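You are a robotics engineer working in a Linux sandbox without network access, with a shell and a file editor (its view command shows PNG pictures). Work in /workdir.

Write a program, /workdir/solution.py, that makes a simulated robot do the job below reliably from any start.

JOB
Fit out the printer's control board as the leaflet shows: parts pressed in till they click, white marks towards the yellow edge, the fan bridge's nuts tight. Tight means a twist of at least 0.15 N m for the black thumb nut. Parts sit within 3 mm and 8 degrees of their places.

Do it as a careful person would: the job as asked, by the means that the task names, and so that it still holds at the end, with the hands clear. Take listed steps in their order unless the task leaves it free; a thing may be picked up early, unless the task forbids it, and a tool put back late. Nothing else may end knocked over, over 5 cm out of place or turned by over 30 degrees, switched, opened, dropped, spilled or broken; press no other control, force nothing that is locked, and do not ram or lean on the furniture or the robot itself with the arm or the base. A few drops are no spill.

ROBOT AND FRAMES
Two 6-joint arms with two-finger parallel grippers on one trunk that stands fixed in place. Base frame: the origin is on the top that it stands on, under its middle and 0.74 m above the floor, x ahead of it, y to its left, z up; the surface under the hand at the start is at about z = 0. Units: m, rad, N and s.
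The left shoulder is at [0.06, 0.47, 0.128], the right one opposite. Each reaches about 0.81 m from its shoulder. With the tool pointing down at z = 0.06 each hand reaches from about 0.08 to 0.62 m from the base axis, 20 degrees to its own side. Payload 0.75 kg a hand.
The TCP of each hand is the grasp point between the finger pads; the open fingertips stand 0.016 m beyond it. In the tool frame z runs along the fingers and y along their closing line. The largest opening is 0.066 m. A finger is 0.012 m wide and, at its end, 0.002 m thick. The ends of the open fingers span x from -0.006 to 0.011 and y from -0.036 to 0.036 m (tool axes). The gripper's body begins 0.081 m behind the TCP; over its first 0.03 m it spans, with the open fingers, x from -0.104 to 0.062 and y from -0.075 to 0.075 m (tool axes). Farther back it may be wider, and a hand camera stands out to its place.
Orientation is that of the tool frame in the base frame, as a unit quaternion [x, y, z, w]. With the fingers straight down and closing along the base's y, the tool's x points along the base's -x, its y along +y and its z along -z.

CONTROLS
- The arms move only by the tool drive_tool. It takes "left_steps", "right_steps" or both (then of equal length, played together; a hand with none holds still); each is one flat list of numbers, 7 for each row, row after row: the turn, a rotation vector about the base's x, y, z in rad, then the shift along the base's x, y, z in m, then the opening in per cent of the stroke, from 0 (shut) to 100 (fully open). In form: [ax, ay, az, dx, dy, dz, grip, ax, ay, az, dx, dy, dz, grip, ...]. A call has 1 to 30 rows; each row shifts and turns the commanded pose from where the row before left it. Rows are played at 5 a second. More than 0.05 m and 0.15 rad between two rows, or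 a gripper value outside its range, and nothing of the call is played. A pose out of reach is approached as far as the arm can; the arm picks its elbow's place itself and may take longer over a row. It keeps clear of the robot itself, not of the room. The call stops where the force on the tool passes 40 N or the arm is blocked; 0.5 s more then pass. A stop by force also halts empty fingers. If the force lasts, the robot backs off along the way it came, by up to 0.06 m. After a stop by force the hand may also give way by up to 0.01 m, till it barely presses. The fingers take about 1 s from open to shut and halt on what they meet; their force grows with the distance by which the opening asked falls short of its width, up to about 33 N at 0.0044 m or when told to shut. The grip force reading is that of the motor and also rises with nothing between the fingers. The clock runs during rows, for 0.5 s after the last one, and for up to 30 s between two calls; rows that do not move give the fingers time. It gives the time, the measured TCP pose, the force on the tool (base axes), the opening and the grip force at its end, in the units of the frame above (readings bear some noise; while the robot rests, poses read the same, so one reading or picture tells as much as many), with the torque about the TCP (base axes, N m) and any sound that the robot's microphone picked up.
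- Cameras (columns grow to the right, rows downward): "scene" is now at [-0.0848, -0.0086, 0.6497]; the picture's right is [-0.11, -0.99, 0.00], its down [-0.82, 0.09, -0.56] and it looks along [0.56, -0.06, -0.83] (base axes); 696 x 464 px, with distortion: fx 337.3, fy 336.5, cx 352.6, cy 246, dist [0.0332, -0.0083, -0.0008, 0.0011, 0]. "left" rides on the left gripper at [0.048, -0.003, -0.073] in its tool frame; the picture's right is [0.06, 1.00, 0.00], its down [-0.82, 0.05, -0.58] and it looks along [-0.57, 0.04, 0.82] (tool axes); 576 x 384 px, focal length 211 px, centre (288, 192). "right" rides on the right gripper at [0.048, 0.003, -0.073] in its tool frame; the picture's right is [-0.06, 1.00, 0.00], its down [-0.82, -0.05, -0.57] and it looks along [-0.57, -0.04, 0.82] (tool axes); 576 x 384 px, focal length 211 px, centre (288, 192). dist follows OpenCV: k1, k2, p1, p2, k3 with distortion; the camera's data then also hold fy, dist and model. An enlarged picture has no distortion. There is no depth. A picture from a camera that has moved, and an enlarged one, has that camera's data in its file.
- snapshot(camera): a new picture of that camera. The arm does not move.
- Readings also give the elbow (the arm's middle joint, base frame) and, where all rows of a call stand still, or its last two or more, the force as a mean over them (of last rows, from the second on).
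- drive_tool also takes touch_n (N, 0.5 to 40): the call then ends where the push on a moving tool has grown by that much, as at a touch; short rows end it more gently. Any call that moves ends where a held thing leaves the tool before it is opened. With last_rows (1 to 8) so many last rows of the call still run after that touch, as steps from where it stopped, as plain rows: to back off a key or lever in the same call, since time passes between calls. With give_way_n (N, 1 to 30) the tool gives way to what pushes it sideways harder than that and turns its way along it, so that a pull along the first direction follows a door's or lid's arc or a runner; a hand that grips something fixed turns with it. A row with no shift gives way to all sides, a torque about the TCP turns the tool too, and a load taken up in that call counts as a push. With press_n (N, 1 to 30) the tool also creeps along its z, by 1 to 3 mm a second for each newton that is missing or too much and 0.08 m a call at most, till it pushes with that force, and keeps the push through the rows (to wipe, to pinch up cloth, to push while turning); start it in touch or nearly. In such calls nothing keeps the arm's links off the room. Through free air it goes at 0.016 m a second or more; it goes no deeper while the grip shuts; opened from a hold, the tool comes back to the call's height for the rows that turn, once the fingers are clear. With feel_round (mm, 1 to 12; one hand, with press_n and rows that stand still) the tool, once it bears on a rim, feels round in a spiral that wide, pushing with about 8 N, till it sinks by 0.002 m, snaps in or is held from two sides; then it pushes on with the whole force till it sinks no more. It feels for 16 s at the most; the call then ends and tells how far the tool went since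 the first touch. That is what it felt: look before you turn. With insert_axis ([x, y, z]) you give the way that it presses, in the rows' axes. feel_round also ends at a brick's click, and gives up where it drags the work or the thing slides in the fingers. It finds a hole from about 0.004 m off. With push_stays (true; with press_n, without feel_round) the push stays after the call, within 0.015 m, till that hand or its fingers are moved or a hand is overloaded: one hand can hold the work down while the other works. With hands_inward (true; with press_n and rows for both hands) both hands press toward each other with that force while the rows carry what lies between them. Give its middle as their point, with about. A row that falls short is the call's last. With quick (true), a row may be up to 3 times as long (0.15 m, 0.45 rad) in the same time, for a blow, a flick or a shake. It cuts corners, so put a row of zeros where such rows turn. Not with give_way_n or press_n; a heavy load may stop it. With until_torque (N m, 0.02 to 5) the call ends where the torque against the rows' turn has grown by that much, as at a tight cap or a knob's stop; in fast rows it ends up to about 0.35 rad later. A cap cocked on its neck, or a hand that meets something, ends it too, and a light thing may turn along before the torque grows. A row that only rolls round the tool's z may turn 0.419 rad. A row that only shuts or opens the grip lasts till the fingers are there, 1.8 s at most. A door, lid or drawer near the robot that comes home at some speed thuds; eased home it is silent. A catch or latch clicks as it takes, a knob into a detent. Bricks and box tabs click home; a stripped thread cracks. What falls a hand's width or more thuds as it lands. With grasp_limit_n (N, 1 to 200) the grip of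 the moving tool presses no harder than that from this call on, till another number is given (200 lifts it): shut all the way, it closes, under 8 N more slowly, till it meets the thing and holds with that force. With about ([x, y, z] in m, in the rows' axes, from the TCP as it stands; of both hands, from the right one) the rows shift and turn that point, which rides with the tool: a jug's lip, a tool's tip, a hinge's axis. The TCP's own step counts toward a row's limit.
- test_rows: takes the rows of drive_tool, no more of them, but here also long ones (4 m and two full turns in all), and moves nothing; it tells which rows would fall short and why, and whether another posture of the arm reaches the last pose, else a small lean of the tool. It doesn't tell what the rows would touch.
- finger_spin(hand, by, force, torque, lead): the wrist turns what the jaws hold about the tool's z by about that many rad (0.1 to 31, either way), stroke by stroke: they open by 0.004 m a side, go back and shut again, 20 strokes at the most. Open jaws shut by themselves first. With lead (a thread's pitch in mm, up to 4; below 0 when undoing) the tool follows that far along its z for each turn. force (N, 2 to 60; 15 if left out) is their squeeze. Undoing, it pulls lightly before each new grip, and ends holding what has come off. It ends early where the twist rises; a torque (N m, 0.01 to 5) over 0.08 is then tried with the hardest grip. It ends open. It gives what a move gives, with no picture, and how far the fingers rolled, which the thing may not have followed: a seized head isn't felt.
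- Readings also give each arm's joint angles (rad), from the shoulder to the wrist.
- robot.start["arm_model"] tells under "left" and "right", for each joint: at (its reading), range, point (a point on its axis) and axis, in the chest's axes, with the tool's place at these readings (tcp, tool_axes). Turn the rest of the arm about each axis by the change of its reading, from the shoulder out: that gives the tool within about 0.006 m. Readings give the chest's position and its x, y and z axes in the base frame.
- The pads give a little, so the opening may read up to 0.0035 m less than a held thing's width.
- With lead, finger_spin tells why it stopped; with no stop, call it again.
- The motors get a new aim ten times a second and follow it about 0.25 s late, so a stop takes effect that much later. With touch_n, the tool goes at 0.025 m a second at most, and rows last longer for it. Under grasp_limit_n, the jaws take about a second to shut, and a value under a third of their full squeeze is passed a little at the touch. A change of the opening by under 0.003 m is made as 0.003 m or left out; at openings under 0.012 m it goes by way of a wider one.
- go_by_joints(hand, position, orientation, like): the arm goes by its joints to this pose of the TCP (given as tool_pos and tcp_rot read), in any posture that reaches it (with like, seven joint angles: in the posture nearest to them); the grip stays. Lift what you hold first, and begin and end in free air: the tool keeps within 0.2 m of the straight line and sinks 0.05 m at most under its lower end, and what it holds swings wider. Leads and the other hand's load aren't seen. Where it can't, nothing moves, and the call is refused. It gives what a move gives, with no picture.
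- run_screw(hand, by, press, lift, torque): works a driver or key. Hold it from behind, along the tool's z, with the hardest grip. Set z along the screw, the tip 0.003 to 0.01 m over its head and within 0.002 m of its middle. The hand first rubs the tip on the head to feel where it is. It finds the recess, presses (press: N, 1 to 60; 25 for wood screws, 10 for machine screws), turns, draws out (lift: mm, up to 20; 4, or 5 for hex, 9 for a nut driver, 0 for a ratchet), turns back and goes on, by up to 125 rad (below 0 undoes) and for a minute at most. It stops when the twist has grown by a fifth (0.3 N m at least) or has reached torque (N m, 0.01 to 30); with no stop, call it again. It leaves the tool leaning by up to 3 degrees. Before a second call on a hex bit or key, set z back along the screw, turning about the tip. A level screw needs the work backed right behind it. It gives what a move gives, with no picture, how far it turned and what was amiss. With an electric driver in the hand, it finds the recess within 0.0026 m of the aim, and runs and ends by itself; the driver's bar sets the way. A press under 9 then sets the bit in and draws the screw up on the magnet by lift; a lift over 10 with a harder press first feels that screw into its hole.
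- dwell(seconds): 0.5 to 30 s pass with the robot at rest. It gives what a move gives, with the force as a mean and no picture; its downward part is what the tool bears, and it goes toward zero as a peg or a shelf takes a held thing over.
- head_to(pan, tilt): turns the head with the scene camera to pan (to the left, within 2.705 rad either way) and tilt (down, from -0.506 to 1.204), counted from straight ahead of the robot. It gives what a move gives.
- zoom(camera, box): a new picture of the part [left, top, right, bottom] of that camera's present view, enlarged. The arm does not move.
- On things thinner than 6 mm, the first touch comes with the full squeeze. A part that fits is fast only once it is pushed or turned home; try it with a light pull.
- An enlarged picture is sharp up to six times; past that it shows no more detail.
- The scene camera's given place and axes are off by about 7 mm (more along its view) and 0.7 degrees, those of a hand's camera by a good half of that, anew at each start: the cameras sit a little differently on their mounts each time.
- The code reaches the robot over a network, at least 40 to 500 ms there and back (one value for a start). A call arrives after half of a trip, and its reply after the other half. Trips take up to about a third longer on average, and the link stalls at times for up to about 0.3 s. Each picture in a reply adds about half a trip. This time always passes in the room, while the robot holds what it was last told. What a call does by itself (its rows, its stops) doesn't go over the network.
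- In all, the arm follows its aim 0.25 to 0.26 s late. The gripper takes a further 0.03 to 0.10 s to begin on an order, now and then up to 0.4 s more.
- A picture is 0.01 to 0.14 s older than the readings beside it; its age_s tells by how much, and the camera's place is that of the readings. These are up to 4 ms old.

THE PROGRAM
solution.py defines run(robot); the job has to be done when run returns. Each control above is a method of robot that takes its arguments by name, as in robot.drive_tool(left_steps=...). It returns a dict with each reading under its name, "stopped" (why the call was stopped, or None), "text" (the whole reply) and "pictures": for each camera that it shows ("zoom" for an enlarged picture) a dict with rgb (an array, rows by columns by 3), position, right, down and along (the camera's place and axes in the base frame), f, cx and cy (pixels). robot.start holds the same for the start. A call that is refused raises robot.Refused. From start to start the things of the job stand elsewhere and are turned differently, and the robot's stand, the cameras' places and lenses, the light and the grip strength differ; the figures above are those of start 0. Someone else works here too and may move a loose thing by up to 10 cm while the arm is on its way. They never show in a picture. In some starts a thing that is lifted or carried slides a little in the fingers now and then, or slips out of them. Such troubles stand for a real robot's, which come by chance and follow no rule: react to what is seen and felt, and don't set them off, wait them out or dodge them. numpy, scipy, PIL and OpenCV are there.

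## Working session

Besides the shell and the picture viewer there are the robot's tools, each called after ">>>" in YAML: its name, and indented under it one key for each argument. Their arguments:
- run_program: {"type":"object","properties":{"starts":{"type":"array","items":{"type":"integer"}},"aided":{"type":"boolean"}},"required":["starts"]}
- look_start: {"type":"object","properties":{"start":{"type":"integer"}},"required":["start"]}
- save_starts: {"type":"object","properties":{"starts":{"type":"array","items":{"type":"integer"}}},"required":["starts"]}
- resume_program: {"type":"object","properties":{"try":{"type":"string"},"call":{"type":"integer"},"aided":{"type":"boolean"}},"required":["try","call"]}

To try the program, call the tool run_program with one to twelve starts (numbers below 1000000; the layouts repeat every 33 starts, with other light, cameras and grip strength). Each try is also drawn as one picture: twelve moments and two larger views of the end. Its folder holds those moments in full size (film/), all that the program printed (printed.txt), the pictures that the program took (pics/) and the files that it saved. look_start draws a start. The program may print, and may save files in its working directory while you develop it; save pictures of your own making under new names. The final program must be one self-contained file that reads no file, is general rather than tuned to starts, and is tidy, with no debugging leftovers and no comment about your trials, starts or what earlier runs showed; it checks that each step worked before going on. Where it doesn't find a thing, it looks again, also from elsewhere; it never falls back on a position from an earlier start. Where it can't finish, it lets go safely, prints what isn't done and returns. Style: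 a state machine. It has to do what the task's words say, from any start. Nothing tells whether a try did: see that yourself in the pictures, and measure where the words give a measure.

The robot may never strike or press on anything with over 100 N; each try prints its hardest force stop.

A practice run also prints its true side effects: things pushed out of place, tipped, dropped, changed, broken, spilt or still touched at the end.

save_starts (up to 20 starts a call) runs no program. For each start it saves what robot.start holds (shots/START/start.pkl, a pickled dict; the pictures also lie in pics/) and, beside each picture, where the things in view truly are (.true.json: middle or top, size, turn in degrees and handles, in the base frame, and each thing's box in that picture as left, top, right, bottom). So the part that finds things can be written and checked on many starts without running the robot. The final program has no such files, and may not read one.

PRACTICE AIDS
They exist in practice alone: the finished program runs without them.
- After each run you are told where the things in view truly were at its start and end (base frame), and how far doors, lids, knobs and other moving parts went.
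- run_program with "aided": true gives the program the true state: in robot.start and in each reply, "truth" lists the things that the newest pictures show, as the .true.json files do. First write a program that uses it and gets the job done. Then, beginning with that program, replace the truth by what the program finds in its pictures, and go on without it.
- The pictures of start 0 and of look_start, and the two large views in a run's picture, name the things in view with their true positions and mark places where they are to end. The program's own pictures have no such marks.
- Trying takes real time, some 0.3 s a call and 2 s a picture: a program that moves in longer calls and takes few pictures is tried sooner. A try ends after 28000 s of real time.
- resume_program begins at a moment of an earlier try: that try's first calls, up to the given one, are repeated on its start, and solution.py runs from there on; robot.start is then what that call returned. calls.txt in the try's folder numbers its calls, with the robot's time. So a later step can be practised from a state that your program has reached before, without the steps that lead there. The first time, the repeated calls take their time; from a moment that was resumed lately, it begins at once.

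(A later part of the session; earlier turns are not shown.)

```bash
cd /workdir; wc -l src/*.py dev/*.py; cat src/90_job.py
```

```text
   115 src/10_geometry.py
   145 src/20_shapes.py
   418 src/30_vision.py
   209 src/35_things.py
    80 src/40_kinematics.py
   228 src/50_rig.py
    73 src/55_calibration.py
   129 src/60_room.py
    74 src/65_spots.py
   276 src/70_survey.py
   190 src/75_finder.py
   341 src/80_planner.py
   523 src/90_job.py
    12 dev/aim.py
    31 dev/basic.py
     4 dev/build.py
    36 dev/cal1.py
     5 dev/cj.py
     6 dev/cl.py
   134 dev/core0.py
   155 dev/debug.py
     4 dev/ed.py
    51 dev/fit3.py
    40 dev/fitboard.py
    11 dev/fitboard2.py
    19 dev/fitboard3.py
     9 dev/fitboard4.py
    24 dev/fitfinger.py
    23 dev/fitparts.py
    19 dev/fitparts2.py
    78 dev/h3.py
    16 dev/ins.py
    63 dev/lib.py
   123 dev/models.py
    13 dev/mont.py
    13 dev/pair.py
    52 dev/plantest.py
    24 dev/pushes.py
    18 dev/regress.py
    18 dev/route1.py
    11 dev/stat.py
    22 dev/x1.py
    19 dev/x10.py
    25 dev/x2.py
    87 dev/x3.py
    18 dev/x4.py
    14 dev/x5.py
     5 dev/x6.py
     4 dev/x7.py
    26 dev/x8.py
    18 dev/x9.py
  4051 total
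# ---------------------------------------------------------------------------------------------
# The job
# ---------------------------------------------------------------------------------------------

# Tries to land a part, in mm beside its seat along the camera's view, where that camera judges worst.
ASIDES = (0, 0, 0, 1.2, -1.2, 2.2, -2.2)


class Job:
    """The state machine. Each state is a method that does one step, checks it, and returns the next state."""
    MOST_FAILURES = 14  # for one part
    TWIST = 0.26        # N m to which the nuts are tightened
    WRIST_RANGE = 2.7   # rad that the wrist rolls each way to turn them

    def __init__(self, robot):
        self.bench = Bench(robot)
        self.rig, self.room, self.finder = self.bench.rig, self.bench.room, Finder(self.bench)
        self.todo = list(PLAN)
        self.planner = None     # for the part in hand
        self.part = None
        self.last_seen = None   # where that part was, if it has been lost
        self.arm = None         # the arm that last held it
        self.grasp = None       # with which the other hand is to take it over
        self.seat = None        # its pose in the board's frame when it is fitted
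        self.board_in_doubt = False
        self.failures = self.passes = self.presses = self.clicks = self.strokes = 0

    def run(self, state):
        while state is not None:
            try:
                state = state()
            except Trouble as trouble:
                print(f"{state.__name__}: {trouble}")
                self.failures += 1
                state = self.recover if self.failures < self.MOST_FAILURES else self.give_up

    # ----- getting ready

    def prepare(self):
        bench = self.bench
        for arm in self.rig.arms:
            self.rig.follow(arm, arm.line(forward(arm.name, arm.home), 35), 1)
        bench.find_board()
        for arm in self.rig.arms:
            bench.calibrate(arm)
        self.finder.survey()
        return self.locate_bridge

    def locate_bridge(self):
        """The bridge lies among the small parts, so the hands have to know where."""
        if self.finder.find(BRIDGE) is None:
            self.failures += self.MOST_FAILURES // 2
            raise Trouble("the fan bridge is not to be found")
        return self.begin_part

    def begin_part(self):
        if not self.todo:
            return self.finish
        self.planner = Planner(self.bench, *self.todo[0])
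        self.part = self.last_seen = self.seat = None
        self.failures = self.strokes = 0
        return self.find

    def end_part(self):
        self.bench.parts.remove(self.part)
        self.bench.fitted.append((self.part.kind, self.seat))
        self.todo.pop(0)
        return self.begin_part

    # ----- getting a part into the right hand, the right way round

    def find(self):
        planner = self.planner
        self.part = self.finder.find(planner.kind, self.last_seen)
        if self.part is None:
            self.failures += self.MOST_FAILURES // 2
            raise Trouble(f"no {planner.kind.name} is to be found")
        if planner.kind is NUT:  # it goes on the nearest free stud
            self.todo.sort(key=lambda step: norm(carry(self.bench.board, step[1]) - self.part.middle))
            planner.seat, planner.targets = shift(self.todo[0][1]), {}
        return self.pick

    def lose(self, why):
        """Forgets the part, but not where it was."""
        part, self.part, self.seat, self.strokes = self.part, None, None, 0
        self.last_seen = np.r_[part.middle[:2], BOARD_HEIGHT + 10 if over_board(self.bench.board, part.middle) else 10]
        self.bench.parts.remove(part)
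        if part.holder is not None:
            part.holder.load = None
        raise Trouble(f"the {part.kind.name} {why}")

    def take(self, arm, grasp, back):
        """Closes a hand on the part, after a look from `back` mm short of it."""
        rig, bench, part = self.rig, self.bench, self.part
        loose, goal = part.holder is None, part.pose @ grasp.closing
        arm.grip, away = min(FULL_OPENING, grasp.width + 2 * SPARE), -goal[:3, 2]
        self.room.approach(arm, goal @ shift(-back * Z), *([30 * Z + 15 * away] * loose), 35 * away)
        expected = part.pose
        astray = np.eye(4) if loose else bench.compare_hands(part, arm)
        if not bench.watch(arm, part, 0.04, 2.5, astray=astray):
            rig.withdraw(arm, 40 * away)
            if loose:
                self.lose("is not where it was")
            raise Trouble(f"the other hand does not see the {part.kind.name}")
        if loose:
            bench.ground(part)
        moved = gap(expected, part.pose, part.kind.shape.middle)
        if norm(moved[3:]) > (10 if loose else 7) or norm(moved[:3]) > (12 if loose else 7) * DEG:
            rig.withdraw(arm, 40 * away)
            raise Trouble(f"the {part.kind.name} is not as it was")
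        rig.settle(arm, part.pose @ grasp.closing @ shift(-(back - 2) * Z), 1.2, 3.0, 2)
        rig.move(arm, part.pose @ grasp.closing, 5)
        rig.settle(arm, part.pose @ grasp.closing, 0.9, 0.8, 3)
        floor = hand_clearance(arm.tool[None], np.array([grasp.width]), SPARE, bench.floors())[0] if loose else np.inf
        if floor < 2.5 and carry(part.pose, part.kind.body.hull)[:, 2].max() - carry(arm.tool, TIP)[2] < 7:
            rig.move(arm, shift(-(max(0, floor) + 1) * Z) @ arm.tool)
        error = gap(part.pose @ grasp.closing, arm.tool, TIP)[3:] @ goal[:3, :3]
        rig.set_grip(arm, 0)
        if not -4.5 < arm.opening - grasp.width < 2.5 or arm.opening < 1:
            rig.set_grip(arm, grasp.width + 2 * SPARE + 3)
            rig.withdraw(arm, 45 * away)
            if loose:
                self.lose("was missed")
            raise Trouble(f"the other hand missed the {part.kind.name}")
        if not loose:
            part.holder.load = None
        part.pinch(arm, shift(-error * (1, 0, 1)) @ inverse(grasp.tool))

    def pick(self):
        part, self.passes, self.seat = self.part, 0, None
        try:
            arm, grasp = self.planner.first_grasp(part)
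        except Trouble:
            self.lose("cannot be taken as it seems to lie")
        self.bench.make_way(arm)
        self.take(arm, grasp, 17)
        self.rig.withdraw(arm, 40 * Z, 8)
        return self.inspect

    def inspect(self):
        """Sees how the part sits in the hand, and decides how to go on."""
        part = self.part
        self.measure_hold(0.07, 1.5)
        _, hold, self.grasp = self.planner.onward(part.holder, self.planner.hold(part), FETCHING_OUT + 1 + self.failures)
        if hold is None or self.grasp is not None and self.passes >= 4:
            return self.put_down
        if self.grasp is not None:
            return self.hand_over
        self.seat, self.clicks, self.presses, self.strokes = self.planner.best_seat(part), self.rig.clicks, 0, 0
        return {BRIDGE: self.lay_bridge, NUT: self.start_nut}.get(part.kind, self.insert)

    def measure_hold(self, angle, distance, picture=None):
        part, arm = self.part, self.part.holder
        if arm.opening < 1:
            self.lose("has slipped out")
        if self.bench.watch(arm, part, angle, distance, picture) or self.bench.watch(arm, part, 0.2, 4.0):
            return
        if part.kind is not BRIDGE:
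            picture = arm.close_up(around(carry(arm.tool, TIP), part.kind.shape.radius + 15))
            near, _ = patch_near(picture, part.kind.colour, carry(inverse(arm.mount), TIP), 30)
            fit = locate(picture, part.kind, near, self.bench.covers(arm, part))
            if fit.good:
                anew = sighted(part.kind, arm, fit)
                part.pose, part.covariance, part.sure = anew.pose, anew.covariance, 0.0
                return
        raise Trouble(f"the {part.kind.name} is not to be made out in the hand")

    def hand_over(self):
        part, grasp, giver = self.part, self.grasp, self.part.holder
        taker = self.rig.other(giver)
        self.passes += 1
        self.bench.make_way(giver)
        self.room.travel(giver, self.planner.meeting(part, grasp))
        self.take(taker, grasp, 20)
        self.rig.set_grip(giver, giver.opening + 1.2 + 2 * SPARE)
        self.rig.withdraw(giver, -60 * giver.tool[:3, 2], 8)
        return self.inspect

    def let_go(self, spare, back=22):
        part, arm = self.part, self.part.holder
        self.rig.relax(arm)
        part.place, part.holder, arm.load, self.arm = part.pose, None, None, arm
        part.loosen(1.5 * DEG, 0.7)
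        self.rig.set_grip(arm, arm.opening + 1.2 + 2 * spare)
        if back:
            self.rig.withdraw(arm, -back * arm.tool[:3, 2], 5)

    def set_down(self):
        arm = self.part.holder
        self.bench.make_way(arm)
        goal = self.planner.resting_place(self.part)
        self.room.approach(arm, shift(6 * Z) @ goal, 40 * Z)
        self.rig.settle(arm, goal, 3, 1, 2)
        self.let_go(SPARE)
        self.rig.withdraw(arm, 30 * Z)

    def put_down(self):
        """Sets the part down in the open, to take it anew."""
        self.set_down()
        self.lose("had to be set down")

    # ----- pressing a part in

    def see_socket(self, arm, picture, hidden):
        """The seat's pose in the base frame, as this picture shows it."""
        bench, pivot = self.bench, self.seat[:3, 3]
        matcher, expected = Matcher(picture, BOARD, None, hidden), inverse(arm.pose) @ bench.board
        spread = 1.5 * bench.calibration.spread(arm, pivot)
        fit = matcher.track(expected, spread + doubt(0.004, 1), pivot, 3, 0.5)
        if fit.edges < 0.62:
            fit = max(fit, matcher.track(expected, spread + doubt(0.016, 4), pivot, 5, 0.62), key=lambda fit: fit.score)
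        if fit.edges < 0.35:
            self.board_in_doubt = True
            raise Trouble("the socket is not to be made out")
        if fit.edges > 0.5:
            bench.note_board(arm.pose @ fit.pose, pivot)
        return arm.pose @ fit.pose @ self.seat

    def socket_picture(self, arm):
        return arm.close_up(np.vstack([around(carry(self.bench.board, self.seat[:3, 3]), 32), carry(self.part.pose, self.part.kind.shape.hull)]))

    def sight(self, aside=0.0):
        """Sees the held part and its socket in one picture. Returns the seat's pose, so many mm off along the view."""
        arm = self.part.holder
        picture = self.socket_picture(arm)
        self.measure_hold(0.03, 0.7, picture)
        socket = self.see_socket(arm, picture, self.bench.covers(arm))
        return shift(aside * unit((socket - arm.pose)[:3, 3] * (1, 1, 0))) @ socket

    def offset(self, socket):
        """The held part's turn from its seat, and where the end of its stem is from the socket's mouth."""
        end = (0, 0, -self.part.kind.stem)
        T = inverse(socket) @ self.part.pose
        return turn_vector(T[:3, :3]), carry(T, end)

    def hover(self, socket, height):
        """The tool's pose that holds the end of the part's stem so high over the socket's mouth."""
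        return socket @ shift((self.part.kind.stem + height) * Z) @ inverse(self.part.place)

    def bring(self, rim):
        """Brings the held part over a rim that lies so high over its socket's mouth."""
        arm = self.part.holder
        self.bench.make_way(arm)
        self.room.approach(arm, self.hover(self.bench.board @ self.seat, rim + 7), 45 * Z, 25 * Z)

    def land(self, rim, points, aside):
        """Lowers the held part gently on that rim, steering by some points of it. Returns the seat's pose."""
        rig, part, arm = self.rig, self.part, self.part.holder
        socket = self.sight(aside)
        rig.settle(arm, self.hover(socket, rim + 2.5), 0.55, 1.5, 7, carry(part.place, points))
        rig.move(arm, self.hover(socket, rim - 1.5), 2)
        rig.push(arm, carry(part.pose, np.mean(points, 0)), [-4 * socket[:3, 2]] * 3)
        return socket

    def lift_off(self, rim, socket):
        arm = self.part.holder
        self.rig.relax(arm)
        self.rig.withdraw(arm, (5 + max(0, rim - self.offset(socket)[1][2])) * Z, 3)

    def insert(self):
        part, arm = self.part, self.part.holder
        self.bring(0)
        for aside in ASIDES:
            self.land(0, [(0, 0, -part.kind.stem)], aside)
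            socket = self.sight(aside)
            if self.push_in(socket):
                return self.release
            _, at = self.offset(socket)
            if -2.6 < at[2] < 2.5:  # it stands on the socket's rim, which tells how far from the camera it is
                ray = unit(part.middle - arm.pose[:3, 3])
                part.pose = shift(ray * np.clip((at[2] + 0.4) / -(ray @ socket[:3, 2]), -2, 3)) @ part.pose
            self.lift_off(0, socket)
        raise Trouble(f"the {part.kind.name} does not go in")

    def push_in(self, socket):
        """Pushes harder and harder, as long as the part goes straight in. Says whether it is in."""
        rig, part, arm = self.rig, self.part, self.part.holder
        (turned, first), bias = self.offset(socket), np.zeros(3)
        astray = norm(first[:2]) + 10 * abs(turned[2])
        if rig.clicks > self.clicks or astray > (2.6 if first[2] < -1.8 else 1.5):
            return rig.clicks > self.clicks
        for force in (9, 14, 18, 22, 25):
            sway = np.r_[-socket[:3, :3] @ (turned + bias), 0, 0, 0]
            stopped = rig.push(arm, carry(part.pose, (0, 0, 0)), [-force * socket[:3, 2]] * 3, [sway] * 3)["stopped"]
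            turned, at = self.offset(socket)
            bias += 0.7 * (turned - np.clip(turned, -1 * DEG, 1 * DEG))
            if rig.clicks > self.clicks:
                return True
            stuck = at[2] > -3.2 and at[2] > max(-1.8, first[2] - 0.6) or at[2] > -2.5 and force > 14
            if stopped or norm((at - first)[:2]) > 2.5 or stuck and (force > 9 or astray > 0.9):
                return False
        return True

    def release(self):
        self.let_go(RELEASE)
        return self.check

    def see_placed(self, angle=0.04):
        """Looks at the part that has been let go. Returns its seat's pose in the base frame."""
        bench, part, arm = self.bench, self.part, self.arm
        picture = self.socket_picture(arm)
        if not (bench.watch(arm, part, angle, 1.5, picture) or bench.watch(arm, part, 0.15, 4.0, picture)):
            self.rig.withdraw(arm, 40 * Z)
            self.board_in_doubt = True
            if self.is_fixed():
                raise Trouble(f"the {part.kind.name} is not to be made out at its place")
            self.lose("is not at its place")
        return self.see_socket(arm, picture, bench.covers(arm) + in_view(arm, [(part.kind.body, part.pose)]))

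    def misfit(self):
        """The turn and shift of the part that has been let go from its seat."""
        placed = inverse(self.see_placed()) @ self.part.pose
        return min((gap(np.eye(4), placed @ S) for S in self.part.kind.symmetry), key=lambda error: norm(error[:3]))

    def is_fixed(self):
        """Whether the part has clicked, or the nut is well on its thread."""
        return self.seat is not None and (self.strokes > 2 if self.part.kind is NUT else self.rig.clicks > self.clicks)

    def check(self):
        """Looks whether the part sits home; it is pressed on till it has clicked and stands straight."""
        error, clicked = self.misfit(), self.rig.clicks > self.clicks
        if norm(error[3:5]) > 2.7 or norm(error[:3]) > 14 * DEG or self.presses == 2 and not clicked:
            self.rig.withdraw(self.arm, 40 * Z)
            raise Trouble(f"the {self.part.kind.name} does not sit home")
        if clicked and (norm(error[:3]) < 4.5 * DEG or self.presses):
            self.rig.withdraw(self.arm, 30 * Z)
            return self.end_part
        return self.press

    def press(self):
        """Presses the part home with the shut fingertips."""
        rig, part, arm = self.rig, self.part, self.arm
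        top, down, clicks = carry(part.pose, part.kind.top), -self.bench.board[:3, 2], rig.clicks
        self.presses += 1
        rig.set_grip(arm, 0)
        over = shift(top - carry(arm.tool, TIP)) @ arm.tool
        rig.move(arm, shift(4 * Z) @ over, 6)
        rig.settle(arm, shift(3 * Z) @ over, 0.8, 1.5, 3)
        rig.move(arm, shift(-1 * Z) @ over, 2)
        for force in (10, 17, 23, 28)[:2 if clicks > self.clicks else None]:
            sway = np.r_[gap(arm.tool, over)[:3], 0, 0, 0]
            if rig.push(arm, carry(arm.tool, TIP), [force * down] * 4, [sway] * 4)["stopped"] or rig.clicks > clicks:
                break
        rig.relax(arm)
        rig.withdraw(arm, 20 * Z, 6)
        rig.set_grip(arm, 30)
        part.loosen(2 * DEG, 2)
        return self.check

    # ----- the bridge and its nuts

    def lay_bridge(self):
        rig, part, arm = self.rig, self.part, self.part.holder
        self.bring(STUD)
        for aside in ASIDES:
            socket = self.land(STUD, [(0, y, 0) for _, y, _ in POSTS], aside)
            for _ in range(5):
                height = self.offset(socket)[1][2]
                rig.push(arm, part.middle, [-4 * socket[:3, 2]] * 3, [np.r_[gap(part.pose, socket)[:3], 0, 0, 0]] * 3)
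                if self.offset(socket)[1][2] > height - 0.6:
                    break
            socket = self.sight()
            if self.offset(socket)[1][2] < 2.5:
                self.let_go(RELEASE + 1)
                rig.withdraw(arm, 25 * Z)
                return self.check_bridge
            self.lift_off(STUD, socket)
        raise Trouble("the fan bridge does not go over its studs")

    def check_bridge(self):
        error = self.misfit()
        if norm(error[3:5]) > 3.5 or error[5] > 4.5 or norm(error[:3]) > 2.5 * DEG:
            raise Trouble("the fan bridge sits askew")
        return self.end_part

    def start_nut(self):
        """Sets the nut on its stud and gives it a first turn; a short one, if it is not held on the wrist's axis."""
        part, arm = self.part, self.part.holder
        self.bring(STUD_END)
        for aside in ASIDES:
            self.land(STUD_END, [(0, 0, 0)], aside)
            socket = self.sight(aside)
            if norm(self.offset(socket)[1][:2]) < 1.3:
                wobble = norm(part.place[:2, 3]) + lean(part.place) / DEG
                stroke = 2 * np.arcsin(3 / wobble) if wobble > 3 else np.inf
                self.rig.roll(arm, min(stroke, self.WRIST_RANGE - arm.motors[5]), 0.2, until_torque=0.15)
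                socket = self.sight(aside)
                if norm(self.offset(socket)[1][:2]) < 1.8:
                    self.strokes, part.sure = 1, np.inf
                    return self.screw
            self.lift_off(STUD_END, socket)
        raise Trouble("the nut does not find its stud")

    def regrip(self, roll):
        """Takes the nut anew, square to its stud, with the wrist rolled to this angle. Returns the nut's height."""
        rig, part = self.rig, self.part
        if part.holder is not None:
            self.let_go(8, 0)
        arm = self.arm

        def grip_pose(seat, height, roll):
            joints = backward(arm.name, arm.eased(seat @ pose(DOWN, (0, 0, height + 4 + TIP[2]))))
            return forward(arm.name, np.r_[joints[:5], roll])

        seat = self.bench.board @ self.seat
        above = grip_pose(seat, np.clip(self.offset(seat)[1][2], 0, STUD_END) + 12, arm.joints[5])
        if norm(gap(arm.tool, above)[3:]) > 35:
            self.bench.make_way(arm)
            self.room.travel(arm, backward(arm.name, arm.eased(shift(30 * Z) @ above)))
        rig.move(arm, above)
        rig.relax(arm)
        rig.roll(arm, roll - arm.motors[5])
        seat = self.see_placed(0.15)
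        turned, at = self.offset(seat)
        if norm(at[:2]) > 3 or lean(pose(DOWN) @ inverse(seat) @ part.pose) > 15 * DEG:
            self.strokes = 0
            raise Trouble("the nut is off its stud")
        part.place = seat @ pose(spin(2, turned[2]), at[2] * Z)
        rig.settle(arm, grip_pose(seat, np.clip(at[2] - 1, 0, STUD_END), arm.joints[5]), 0.6, 1.3, 4, [TIP[2] * Z])
        rig.set_grip(arm, 0)
        part.pinch(arm, inverse(arm.tool) @ part.pose)
        if abs(arm.opening - 22.5) > 2.5:
            raise Trouble("the fingers missed the nut")
        return at[2]

    def screw(self):
        """Turns the nut on by one stroke of the wrist."""
        height = self.regrip(-self.WRIST_RANGE)
        rig, arm = self.rig, self.arm
        self.strokes += 1
        if height > max(5, STUD_END + 3 - 0.6 * self.strokes):
            self.strokes = 0
            raise Trouble("the nut does not take the thread")
        if self.strokes > 16:
            raise Trouble("the nut does not get tight")
        rig.push(arm, self.part.middle, [-(3 if self.strokes < 4 else 0.1) * Z] * 2)
        return self.screw if rig.roll(arm, 2 * self.WRIST_RANGE, 0.3, until_torque=0.13) else self.tighten

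    def tighten(self):
        """Turns on by small steps, till the nut holds against the twist."""
        arm, twists = self.arm, [0.0, 0.0]
        while arm.motors[5] < self.WRIST_RANGE + 0.1 and len(twists) < 14:
            self.rig.roll(arm, 0.05)
            twists.append(-arm.torque @ arm.tool[:3, 2])
            if min(twists[-2:]) > self.TWIST or np.sum(np.array(twists) > 0.75 * self.TWIST) > 6:
                self.let_go(8)
                return self.check_nut
        return self.screw

    def check_nut(self):
        """A nut that is tight before it is down has jammed, and is undone by a stroke."""
        if self.offset(self.see_placed(0.15))[1][2] < (4.6 if self.strokes > 5 else 3.5):
            self.rig.withdraw(self.arm, 30 * Z)
            return self.end_part
        self.regrip(self.WRIST_RANGE)
        self.rig.roll(self.arm, -2 * self.WRIST_RANGE, 0.3)
        self.strokes = 1
        raise Trouble("the nut had jammed")

    # ----- when things go wrong

    def recover(self):
        if self.bench.leaflet is None:
            return self.prepare
        if self.planner is None:
            return self.locate_bridge
        self.planner.whim, self.planner.targets = 0.1 * self.failures, {}
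        for arm in self.rig.arms:
            self.rig.relax(arm)
        part = self.part
        if part is not None and part.holder is not None and (self.strokes or self.is_fixed()):
            self.let_go(8 if part.kind is NUT else RELEASE)
        self.draw_back()
        if self.board_in_doubt:
            self.board_in_doubt = False
            self.bench.follow_board()
        if part is None:
            return self.find
        part.loosen(3 * DEG, 2)
        if part.holder is not None:
            return self.put_down if self.failures % 4 == 0 and part.holder.opening > 1 else self.inspect
        if self.strokes or self.is_fixed():
            part.place = self.bench.board @ self.seat @ shift(max(0, STUD_END - self.strokes) * Z * (part.kind is NUT))
            return self.screw if part.kind is NUT else self.check_again
        return self.pick

    def draw_back(self):
        """Takes the hands away from the board and from each other."""
        for arm in self.rig.arms:
            tips, other = carry(arm.tool, TIP), self.rig.other(arm)
            if arm.load is None and other.load is not None and norm(tips - other.load.middle) < 70:
                self.rig.set_grip(arm, max(arm.grip, arm.opening + 2 * SPARE))
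                self.rig.withdraw(arm, -50 * arm.tool[:3, 2])
            elif over_board(self.bench.board, tips) and tips[2] < BOARD_HEIGHT + 70:
                self.rig.withdraw(arm, 25 * Z)

    def check_again(self):
        """Looks from elsewhere at a part that has clicked, but did not seem to sit home."""
        self.arm = self.finder.look_at(self.part.middle, (125, 200), earlier=[self.arm.pose]) or self.arm
        error = self.misfit()
        if norm(error[3:]) < 3.5 and norm(error[:3]) < 8 * DEG:
            return self.end_part
        self.seat = None
        raise Trouble(f"the {self.part.kind.name} has to come out again")

    def give_up(self):
        """Lets go of everything, and says what is left."""
        print("Not done:", ", ".join(kind.name for kind, _ in self.todo))
        with contextlib.suppress(Trouble):
            if self.part is not None and self.part.holder is not None:
                self.set_down()
        return self.finish

    def finish(self):
        for arm in self.rig.arms:
            with contextlib.suppress(Trouble):
                self.bench.park(arm)
        return None


def run(robot):
    job = Job(robot)
    job.run(job.prepare)
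```

```bash
cd /workdir; cat src/50_rig.py; cat src/70_survey.py
```

```text
# ---------------------------------------------------------------------------------------------
# The robot
# ---------------------------------------------------------------------------------------------

class Trouble(Exception):
    """A step did not work out."""


SAG = np.zeros(6)  # rad that each joint gives per N m of load
GAINS = np.array([43.0, 265, 227, 10, 37, 10])  # N m that each motor pulls with per rad that it is off its aim


class Camera:
    """Takes pictures. `mount` is its pose on whatever carries it."""

    def __init__(self, rig, name):
        shot = rig.robot.start["pictures"][name]
        self.rig, self.name = rig, name
        self.white = np.percentile(shot["rgb"].reshape(-1, 3), 98, axis=0)
        self.lens = Picture.of(shot, self.white)
        self.barrel = np.array(shot.get("dist", (0, 0))[:2], float)
        self.mount = self.lens.camera

    @property
    def pose(self):
        return self.mount

    def snapshot(self):
        return self.develop(self.rig.ask("snapshot", camera=self.name)["pictures"][self.name])

    def close_up(self, points):
        """An enlarged picture that holds these points of the base frame."""
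        seen = carry(inverse(self.pose), np.reshape(points, (-1, 3)))
        flat = seen[:, :2] / np.maximum(seen[:, 2:], 15)
        square = np.minimum((flat ** 2).sum(1, keepdims=True), 2)
        pixels = self.lens.focal * flat * (1 + self.barrel[0] * square + self.barrel[1] * square ** 2) + self.lens.centre
        size, low, high = self.lens.size, pixels.min(0), pixels.max(0)
        half = np.ceil(size[0] * np.clip(((high - low) / size).max(), 1 / 6, 1) / 6) * np.array([3, 2])
        corner = np.round(np.clip((low + high) / 2, half, size - half) - half)
        box = [int(value) for value in (*corner, *(corner + 2 * half))]
        return self.develop(self.rig.ask("zoom", camera=self.name, box=box)["pictures"]["zoom"])

    def develop(self, shot):
        picture = Picture.of(shot, self.white)
        picture.camera = self.pose
        return picture


class Arm(Camera):
    """An arm with its camera. `motors` are its joints as read, `joints` as they truly stand."""

    def __init__(self, rig, name):
        super().__init__(rig, name)
        self.offsets = np.zeros(6)
        self.read(rig.robot.start)
        self.mount = inverse(self.tool) @ self.mount
        self.aim = self.motors.copy()   # the joints that the motors pull towards
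        self.command = DOWN             # the orientation that the rows have asked for so far
        self.grip = self.opening        # the opening asked for
        self.load = None                # the part that it holds, if any
        side = np.sign(SHOULDERS[name][1])
        self.home = backward(name, pose(DOWN, (300, side * 560, 250)))

    def read(self, reply):
        self.motors = backward(self.name, pose(Rotation.from_quat(reply[self.name + "_tcp_rot"]).as_matrix(),
                                               1000 * np.array(reply[self.name + "_tool_pos"])))
        self.opening = 1000 * reply[self.name + "_opening"]
        self.force = np.array(reply.get(self.name + "_mean force", reply[self.name + "_wrist_force"]))
        self.torque = np.array(reply[self.name + "_torque"])
        self.update()

    def update(self):
        self.joints = self.motors + self.slack(self.motors)
        self.tool = forward(self.name, self.joints)

    def slack(self, joints):
        return self.offsets + SAG * gravity_loads(self.name, joints)

    @property
    def pose(self):
        return self.tool @ self.mount

    def fingers(self):
        """The fingers, with their poses in the base frame."""
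        return [(shape, self.tool @ place) for shape, place in finger_places(self.opening)]

    def dead_band(self):
        """How far each joint stays behind its aim, for friction."""
        wrist = self.tool[:3, 3] - WRIST_TO_TCP * self.tool[:3, 2] - SHOULDERS[self.name]
        return np.array([2.3, 2 + 0.022 * norm(wrist[:2]), 5.5, 3, 3, 2.3]) / 1000

    def eased(self, goal):
        """A tool pose, leaned about the fingertips as far as it takes to keep the elbow bent."""
        tips, wrist = carry(goal, TIP), carry(goal, -WRIST_TO_TCP * Z)
        span = wrist - SHOULDERS[self.name]
        axis = np.cross(unit(span), wrist - tips)
        return nudge(np.r_[unit(axis) * max(0.0, norm(span) - LONGEST_SPAN) / max(norm(axis), 100), 0, 0, 0], tips) @ goal

    def line(self, goal, stride):
        """Postures along a straight way of the fingertips to a tool pose, at most `stride` mm apart."""
        step, tips = gap(self.tool, goal, TIP), carry(self.tool, TIP)
        count = int(max(norm(step[3:]) / stride, norm(step[:3]) / 0.1)) + 1
        return backward(self.name, np.array([nudge(step * k / count, tips) @ self.tool for k in range(1, count + 1)]))


class Rig:
    """The robot's calls, with the joints' friction allowed for."""

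    def __init__(self, robot):
        self.robot = robot
        self.clicks = 0
        self.arms = [Arm(self, "left"), Arm(self, "right")]
        self.scene = Camera(self, "scene")

    def other(self, arm):
        return self.arms[1 - self.arms.index(arm)]

    def ask(self, control, **arguments):
        """Calls a control, and listens for clicks."""
        try:
            reply = getattr(self.robot, control)(**arguments)
        except self.robot.Refused as refusal:
            raise Trouble(f"{control} was refused: {refusal}") from None
        self.clicks += any("heard" in line and "snap" in line for line in reply["text"].splitlines())
        return reply

    def call(self, control, **arguments):
        """Calls a control that moves the arms."""
        reply = self.ask(control, **arguments)
        for arm in self.arms:
            arm.read(reply)
        return reply

    def rows(self, arm, steps, **options):
        """Plays steps (turn, shift in mm) of one arm's aim, with its grip as set."""
        grip = float(np.clip(100 * arm.grip / FULL_OPENING, 0, 100))
        flat = [float(value) for step in steps for value in (*step[:3], *(np.array(step[3:]) / 1000), grip)]
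        reply = self.call("drive_tool", **{arm.name + "_steps": flat}, **options)
        arm.command = functools.reduce(lambda R, step: turn(step[:3]) @ R, steps, arm.command)
        measured = forward(arm.name, arm.motors)[:3, :3]
        if reply["stopped"] or "out of reach" in reply["text"] or angle_between(arm.command, measured) > 0.2:
            arm.command = measured
        return reply

    def follow(self, arm, postures, rest=0, **options):
        """Leads an arm through these postures, one to a row. Returns the last reply."""
        band, start = arm.dead_band(), arm.motors
        last, aim, steps = start, arm.aim, []
        lead, pushed = np.clip(aim - start, -band, band), np.zeros(6, bool)
        for wanted in postures - arm.slack(postures):
            moving = np.abs(wanted - last) > 0.0006
            lead, pushed = np.where(moving, np.sign(wanted - last) * band, lead), pushed | moving
            last = np.where(moving, wanted, last)
            step = gap(forward(arm.name, aim), forward(arm.name, last + lead))
            pieces = int(max(norm(step[:3]) / 0.145, norm(step[3:]) / 48)) + 1
            steps += [step / pieces] * pieces
            aim = last + lead
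        steps += [np.zeros(6)] * rest
        for first in range(0, len(steps), 30):
            reply = self.rows(arm, steps[first:first + 30], **options)
            if reply["stopped"]:
                arm.aim = arm.motors.copy()
                return reply
        arm.aim = np.where(pushed, arm.motors + lead, np.clip(aim, arm.motors - band, arm.motors + band))
        return reply

    def lead(self, arm, postures, rest=1):
        """The same, where nothing should stop the arm."""
        stopped = self.follow(arm, postures, rest)["stopped"]
        if stopped:
            raise Trouble(stopped)

    def move(self, arm, goal, stride=12.0, rest=1):
        """Moves the tool straight to a pose."""
        postures = arm.line(goal, stride)
        if leeway(postures).min() < -0.1 or norm(gap(forward(arm.name, postures[-1]), goal)[3:]) > 1:
            raise Trouble("a pose is out of reach")
        self.lead(arm, postures, rest)

    def settle(self, arm, goal, across=0.6, along=1.0, tries=6, points=(TIP,)):
        """Corrects the tool till some points of it are within so many mm of their goals, across and along the fingers."""
        for attempt in range(tries + 1):
            errors = np.array([gap(arm.tool, goal, point) for point in points]) @ twice(goal)
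            ease = 1 + 0.15 * max(0, attempt - 2)
            if (np.hypot(*errors[:, 3:5].T).max() < across * ease and np.abs(errors[:, 5]).max() < along * ease
                    and norm(errors[0, :3]) < 1.2 * DEG):
                return True
            if attempt < tries:
                self.move(arm, goal)
        return False

    def withdraw(self, arm, way, stride=12.0):
        """Shifts the fingertips, as far as the arm reaches."""
        postures = np.clip(arm.line(arm.eased(shift(way) @ arm.tool), stride), JOINT_LOW - 0.08, JOINT_HIGH + 0.08)
        self.lead(arm, postures)

    def push(self, arm, point, forces, sways=None):
        """Presses at a point with one force after the other, a row each, while the aim sways by small moves."""
        effects, band = joint_effects(arm.name, arm.joints, point), arm.dead_band()
        aim, steps = arm.aim, []
        for force, sway in zip(forces, np.zeros((len(forces), 6)) if sways is None else sways):
            strain = effects[3:].T @ force / 1000 / GAINS
            wanted = arm.motors + strain + np.clip(2 * strain, -band, band) + np.linalg.solve(effects, sway)
            steps.append(gap(forward(arm.name, aim), forward(arm.name, wanted)))
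            aim = wanted
        reply = self.rows(arm, steps)
        arm.aim = arm.motors.copy() if reply["stopped"] else aim
        return reply

    def roll(self, arm, angle, pace=0.4, **options):
        """Turns the wrist alone, by `pace` rad a row at most. Says whether it got to the end."""
        count, axis = int(abs(angle) / pace) + 1, arm.command[:, 2]
        for rows in np.array_split(np.arange(count), (count + 29) // 30):
            if self.rows(arm, [np.r_[axis * angle / count, 0, 0, 0]] * len(rows), **options)["stopped"]:
                arm.aim = arm.motors.copy()
                return False
        arm.aim = arm.aim + angle * np.eye(6)[5]
        return True

    def relax(self, arm):
        """Takes all push off the tool."""
        step = gap(forward(arm.name, arm.aim), forward(arm.name, arm.motors))
        arm.aim = arm.motors.copy()
        self.rows(arm, [step / 2] * 2)

    def set_grip(self, arm, opening, **options):
        arm.grip = float(np.clip(opening, 0, FULL_OPENING))
        return self.rows(arm, [np.zeros(6)], **options)
# ---------------------------------------------------------------------------------------------
# Looking at the bench
# ---------------------------------------------------------------------------------------------

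MAT_COLOUR = np.array([0.64, 0.71, 0.77])


def in_view(camera, things):
    """Shapes with poses in the base frame, as poses in a camera's frame."""
    return [(shape, inverse(camera.pose) @ place) for shape, place in things]


def around(point, reach):
    """Corners of a flat box about a point."""
    return point + reach * np.array(list(itertools.product((-1, 1), (-1, 1), (-0.6, 0.6))))


@dataclass(eq=False)
class Part:
    kind: Kind
    place: np.ndarray       # its pose in the base frame or, while it is held, in the tool's
    covariance: np.ndarray  # of that pose, in its own axes about its middle
    holder: Arm = None
    sure: float = 0.0       # evidence that it is this way round, and not flipped

    @property
    def pose(self):
        return self.place if self.holder is None else self.holder.tool @ self.place

    @pose.setter
    def pose(self, value):
        self.place = value if self.holder is None else inverse(self.holder.tool) @ value

    @property
    def middle(self):
        return carry(self.pose, self.kind.shape.middle)

    def loosen(self, angle, distance):
        """Allows for its having moved by so much."""
        self.covariance = self.covariance + doubt(angle, distance) ** 2

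    def flip(self):
        axes = twice(self.kind.flip)
        self.place, self.covariance, self.sure = self.place @ self.kind.flip, axes.T @ self.covariance @ axes, -self.sure

    def pinch(self, arm, place):
        """An arm has taken it; the fingers have centred it and turned it into their line."""
        kept = twice(place).T @ np.diag([0, 1, 0, 1, 0, 1]) @ twice(place)
        self.place, self.covariance, self.holder, arm.load = place, kept @ self.covariance @ kept.T, arm, self
        self.loosen(2 * DEG, 0.5)


class Bench:
    """What is known of the board and of the parts about it."""

    def __init__(self, robot):
        self.rig = Rig(robot)
        self.room = Room(self.rig)
        self.calibration = None
        self.mat = self.leaflet = None  # their poses; the mat's frame is the board's where that first stood
        self.parts = []     # loose and held parts that have been recognised
        self.fitted = []    # kinds, with their poses in the board's frame
        self.spots = []     # patches that have not been looked at closely

    @property
    def board(self):
        return self.calibration.board

    def mounted(self):
        """The fitted parts, as shapes with poses."""
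        return [(kind.body, self.board @ seat) for kind, seat in self.fitted]

    def covers(self, camera, subject=None, astray=np.eye(4)):
        """What may hide a part from a camera or, with no part given, the board. The other hand may be `astray`."""
        things = [(shape, place if arm is camera else astray @ place) for arm in self.rig.arms for shape, place in arm.fingers()]
        things += self.mounted()
        things += [(PALM, arm.tool) for arm in self.rig.arms if arm is not camera]
        things += [(part.kind.body, part.pose) for part in self.parts if part is not subject and part.holder is not None]
        if subject is not None and self.calibration is not None:
            things += [(BOARD_BODY, self.board @ shift(-1.5 * Z)), (HOLDERS, self.mat)]
        return in_view(camera, things)

    def floors(self):
        return [(TABLE, self.mat @ shift(-BOARD_HEIGHT * Z)), (MAT, self.mat)]

    def afloat(self, kind, place, floors=None):
        """How far a part at this pose would be from what it could rest on; below zero it would sink in."""
        corners = carry(place, kind.shape.hull)
        floors = floors or self.floors() + [(BOARD_BODY, self.board)] + self.mounted()
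        return float(min(shape.distance(carry(inverse(T), corners)).min() for shape, T in floors))

    def park(self, arm):
        if np.abs(arm.joints - arm.home).max() > 0.1:
            self.room.travel(arm, arm.home)

    def make_way(self, arm):
        """Takes the other arm out of this one's way."""
        self.park(self.rig.other(arm))

    def balance(self, camera, picture):
        """Sets a camera's white from the mat beside the board."""
        spots = np.array([(x, side * y, 8 - BOARD_HEIGHT) for x in range(-130, 131, 20) for y in range(150, 351, 20) for side in (-1, 1)])
        spots = carry(inverse(picture.camera) @ self.board, spots)
        u, v = picture.project(spots[picture.shows(spots)]).astype(int).T
        colours = cv2.blur(picture.rgb, (3, 3))[v, u]
        colours = colours[colours.sum(1) >= np.percentile(colours.sum(1), 50)] if len(colours) > 30 else []
        if len(colours):
            camera.white = camera.white * np.median(colours, 0) / MAT_COLOUR

    def spot_board(self):
        """Finds the board with the scene camera, among the green patches in view."""
        scene = self.rig.scene
        overview = scene.snapshot()
        green = (colour_maps(overview.rgb)[COLOURS.index("board")] > 0.5).astype("u1")
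        _, _, stats, middles = cv2.connectedComponentsWithStats(cv2.morphologyEx(green, cv2.MORPH_CLOSE, np.ones((5, 5))))
        yellow = cv2.dilate(colour_maps(overview.rgb)[COLOURS.index("gold")], np.ones((5, 5)))
        patches = [(np.sum(yellow[top:top + height + 5, left:left + width] > 0.5) / area, middle)
                   for (left, top, width, height, area), middle in zip(stats[1:], middles[1:]) if area > 800]
        for (_, middle), angle in itertools.product(sorted(patches, key=lambda patch: -patch[0])[:4], (0, -8 * DEG, 8 * DEG)):
            guess = pose(spin(2, angle), on_plane(overview, middle, BOARD_HEIGHT))
            picture = scene.close_up(carry(guess, BOARD.hull * 1.25))
            fit = Matcher(picture, BOARD, None).track(inverse(scene.pose) @ guess, doubt(0.04, 10), tries=5, enough=0.5)
            if fit.edges > 0.4:
                seen = scene.pose @ fit.pose
                return overview, fit, pose(spin(2, np.arctan2(seen[1, 0], seen[0, 0])), (*seen[:2, 3], BOARD_HEIGHT))
        raise Trouble("the board is not in view")

    def find_board(self):
        overview, fit, self.mat = self.spot_board()
        self.calibration = Calibration(self.rig, self.mat)
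        self.calibration.see_board(self.rig.scene, fit, BOARD.middle)
        self.balance(self.rig.scene, overview)
        self.find_leaflet()

    def follow_board(self):
        """Looks whether the board has been shifted, and where to."""
        for arm in self.rig.arms:
            self.park(arm)
        _, fit, level = self.spot_board()
        if norm(gap(self.board, level)[3:5]) > 2 or angle_between(self.board, level) > 1 * DEG:
            self.calibration.board = shift((*(level - self.board)[:2, 3], 0)) @ self.board
            self.calibration.allow_board_shift(20)
            self.calibration.see_board(self.rig.scene, fit, BOARD.middle)
            self.room.furnish(self.board, self.leaflet)

    def note_board(self, seen, pivot):
        """Follows the board where the work on it has shifted it a little."""
        step = gap(self.board, seen, pivot) * (0, 0, 0.4, 0.7, 0.7, 0)
        if norm(step[3:]) > 1.2:
            self.calibration.board = nudge(step, carry(self.board, pivot)) @ self.board
            self.room.furnish(self.board, self.leaflet)

    def find_leaflet(self):
        """Finds the foot of the leaflet, which stands behind the board."""
        picture = self.rig.scene.snapshot()
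        grid = np.stack(np.meshgrid(np.arange(150.0, 330, 2), np.arange(-500.0, 500, 2), [-BOARD_HEIGHT]), -1)[:, :, 0]
        pixels = picture.project(carry(inverse(picture.camera) @ self.board, grid)).astype("f")
        _, saturation, value = cv2.split(cv2.cvtColor(cv2.remap(picture.rgb, pixels, None, cv2.INTER_LINEAR), cv2.COLOR_RGB2HSV))
        white = cv2.morphologyEx(((saturation < 0.14) & (value > 0.6)).astype("u1"), cv2.MORPH_OPEN, np.ones((3, 3)))
        count, labels, stats, _ = cv2.connectedComponentsWithStats(white)
        if count < 2 or stats[1:, 4].max() < 2000:
            raise Trouble("the leaflet is not in view")
        sheet = grid[labels == 1 + stats[1:, 4].argmax()]
        foot = np.percentile(sheet[:, 0], 1)
        across = sheet[sheet[:, 0] < foot + 25, 1]
        self.leaflet = self.board @ shift((foot - 2, (across.min() + across.max()) / 2, -BOARD_HEIGHT))
        self.room.furnish(self.board, self.leaflet)

    def see_board(self, camera, picture, pivot=BOARD.middle):
        """Fits the board to a picture and learns from it. Returns the fit, or None."""
        fit = Matcher(picture, BOARD, None, self.covers(camera)).track(
            inverse(camera.pose) @ self.board, 1.5 * self.calibration.spread(camera, pivot), pivot, tries=4, enough=0.5)
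        if fit.edges < 0.4 or fit.seen < 150:
            return None
        self.calibration.see_board(camera, fit, pivot)
        self.room.furnish(self.board, self.leaflet)
        return fit

    def see_fingers(self, arm):
        """Learns from the fingertips where the hand's camera sits."""
        tips, expected = finger_ends(arm.opening), inverse(arm.mount)
        picture = arm.close_up(carry(arm.tool, [(x, y * (arm.opening / 2 + 18), z) for x, z in ((16, 20), (-10, -5)) for y in (-1, 1)]))
        fit = Matcher(picture, tips, carry(expected, TIP)).track(expected, doubt(0.008, 2.5), TIP, tries=4, enough=0.4)
        if fit.edges > 0.25:
            self.calibration.see_fingers(arm, fit)

    def viewpoints(self, arm, target, distances, count=600):
        """Random postures in which the hand's camera sees a point just above its fingers."""
        up, bearing = np.arcsin(RANDOM.uniform(np.sin(38 * DEG), 1, count)), RANDOM.uniform(-np.pi, np.pi, count)
        eyes = shift(target) @ np.tile(np.eye(4), (count, 1, 1))
        eyes[:, :3, :3] = spin(2, bearing) @ spin(1, np.pi / 2 + up) @ spin(2, RANDOM.uniform(-np.pi, np.pi, count))
        eyes[:, :3, 3] -= eyes[:, :3, 2] * RANDOM.uniform(*distances, (count, 1))
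        tools = eyes @ pose(spin(0, -24 * DEG)) @ inverse(arm.mount)
        postures = backward(arm.name, tools)
        postures = postures[(leeway(postures) > 0.1) & (postures[:, 2] > 0.5) & (postures[:, 4] > 0.65)]
        postures = postures[self.room.clearance(arm, postures) > 25]
        eyes, clear = (forward(arm.name, postures) @ arm.mount)[:, :3, 3], np.ones(len(postures), bool)
        for shape, place in ((BOARD_BODY, self.board), (LEAFLET, self.leaflet), (BASES, np.eye(4))):
            start = carry(inverse(place), target)
            clear &= shape.cast(start, carry(inverse(place), eyes) - start)[0] > 1
        return postures[clear] if clear.any() else postures

    def calibrate(self, arm):
        """Looks at the board from several postures, to learn how the arm truly stands."""
        arm.grip, seen = FULL_OPENING, 0
        for attempt in range(12):
            postures = self.viewpoints(arm, carry(self.board, 10 * Z), (170, 420))
            postures = postures[np.argsort(np.abs(postures - arm.joints).max(1))[:60]]
            merit = [self.calibration.gain(arm, joints) - 0.5 * np.abs(joints - arm.joints).max() for joints in postures]
            self.room.travel(arm, postures[np.argmax(merit)])
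            if attempt == 0:
                self.balance(arm, arm.snapshot())
            seen += self.see_board(arm, arm.close_up(carry(self.board, BOARD.hull * 1.15))) is not None
            if seen == 6:
                self.park(arm)
                for opening in (60, 22):
                    self.rig.set_grip(arm, opening)
                    self.see_fingers(arm)
                self.mat = self.board
                return
        raise Trouble(f"the {arm.name} camera does not find the board")

    def watch(self, camera, part, angle, distance, picture=None, astray=np.eye(4)):
        """Looks at a part that may have moved by so much, and brings its pose up to date. Says whether it was seen."""
        shape = part.kind.shape
        if picture is None:
            picture = camera.close_up(around(part.middle, shape.radius + 2 * distance))
        expected = inverse(camera.pose) @ part.pose
        matcher = Matcher(picture, shape, carry(expected, shape.middle), self.covers(camera, part, astray), 8 + 2 * distance)
        fit = matcher.track(expected, doubt(angle, distance))
        if part.kind.flip is not None and part.sure < 150 and fit.fair:
            flipped = matcher.track(fit.pose @ part.kind.flip, doubt(0.03, 0.7), tries=1)
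            part.sure += fit.score - flipped.score
            if part.sure < 0:
                part.flip()
                fit, expected = flipped, expected @ part.kind.flip
        if not fit.fair:
            return False
        still, moved = (fit.weighed(expected, part.covariance + doubt(share * angle, share * distance) ** 2, shape.middle)
                        for share in (0.2, 2.0))
        if moved[2] > still[2] + 2:
            seen, part.covariance, _ = moved
        elif camera is part.holder:  # a look from the same side tells nothing new of the distance
            seen, part.covariance, _ = fit.weighed(expected, part.covariance + doubt(0.2 * angle, 0.2 * distance) ** 2, shape.middle, 0.04)
        else:
            seen, part.covariance, _ = still
        part.pose = camera.pose @ seen
        return True

    def ground(self, part):
        """Draws a loose part's pose towards what it rests on."""
        height, up = self.afloat(part.kind, part.pose, self.floors()), np.r_[0, 0, 0, part.pose[2, :3]]
        variance = up @ part.covariance @ up + 1.0
        if height ** 2 < 9 * variance:
            gain = part.covariance @ up / variance
            part.place = part.place @ nudge(-gain * height, part.kind.shape.middle)
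            part.covariance = part.covariance - np.outer(gain, gain) * variance

    def compare_hands(self, part, taker):
        """Sees the other hand's fingers beside a held part, and gives the part the pose that it has for that hand.

        Returns that correction."""
        giver, tips, spread = part.holder, finger_ends(taker.opening), doubt(0.012, 2.0)
        picture = giver.close_up(np.vstack([carry(taker.tool, (tips.hull + tips.hull.clip((-2, -99, 16), (8, 99, 16))) / 2),
                                            around(part.middle, part.kind.shape.radius)]))
        self.watch(giver, part, 0.05, 1.0, picture)
        seen, covariance = inverse(giver.pose) @ taker.tool, spread ** 2
        hidden = in_view(giver, giver.fingers() + [(part.kind.body, part.pose)])
        fit = Matcher(picture, tips, carry(seen, TIP), hidden).track(seen, spread, TIP, enough=0.45)
        if fit.edges > 0.33:
            seen, covariance, _ = fit.weighed(seen, covariance, TIP, 0.02)
        held = inverse(giver.pose @ seen) @ part.pose
        carried = twice(held).T @ lever(carry(held, part.kind.shape.middle) - TIP)
        part.pose, part.covariance = taker.tool @ held, part.covariance + carried @ covariance @ carried.T
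        part.loosen(0.5 * DEG, 0.3)
        return taker.tool @ inverse(giver.pose @ seen)
```

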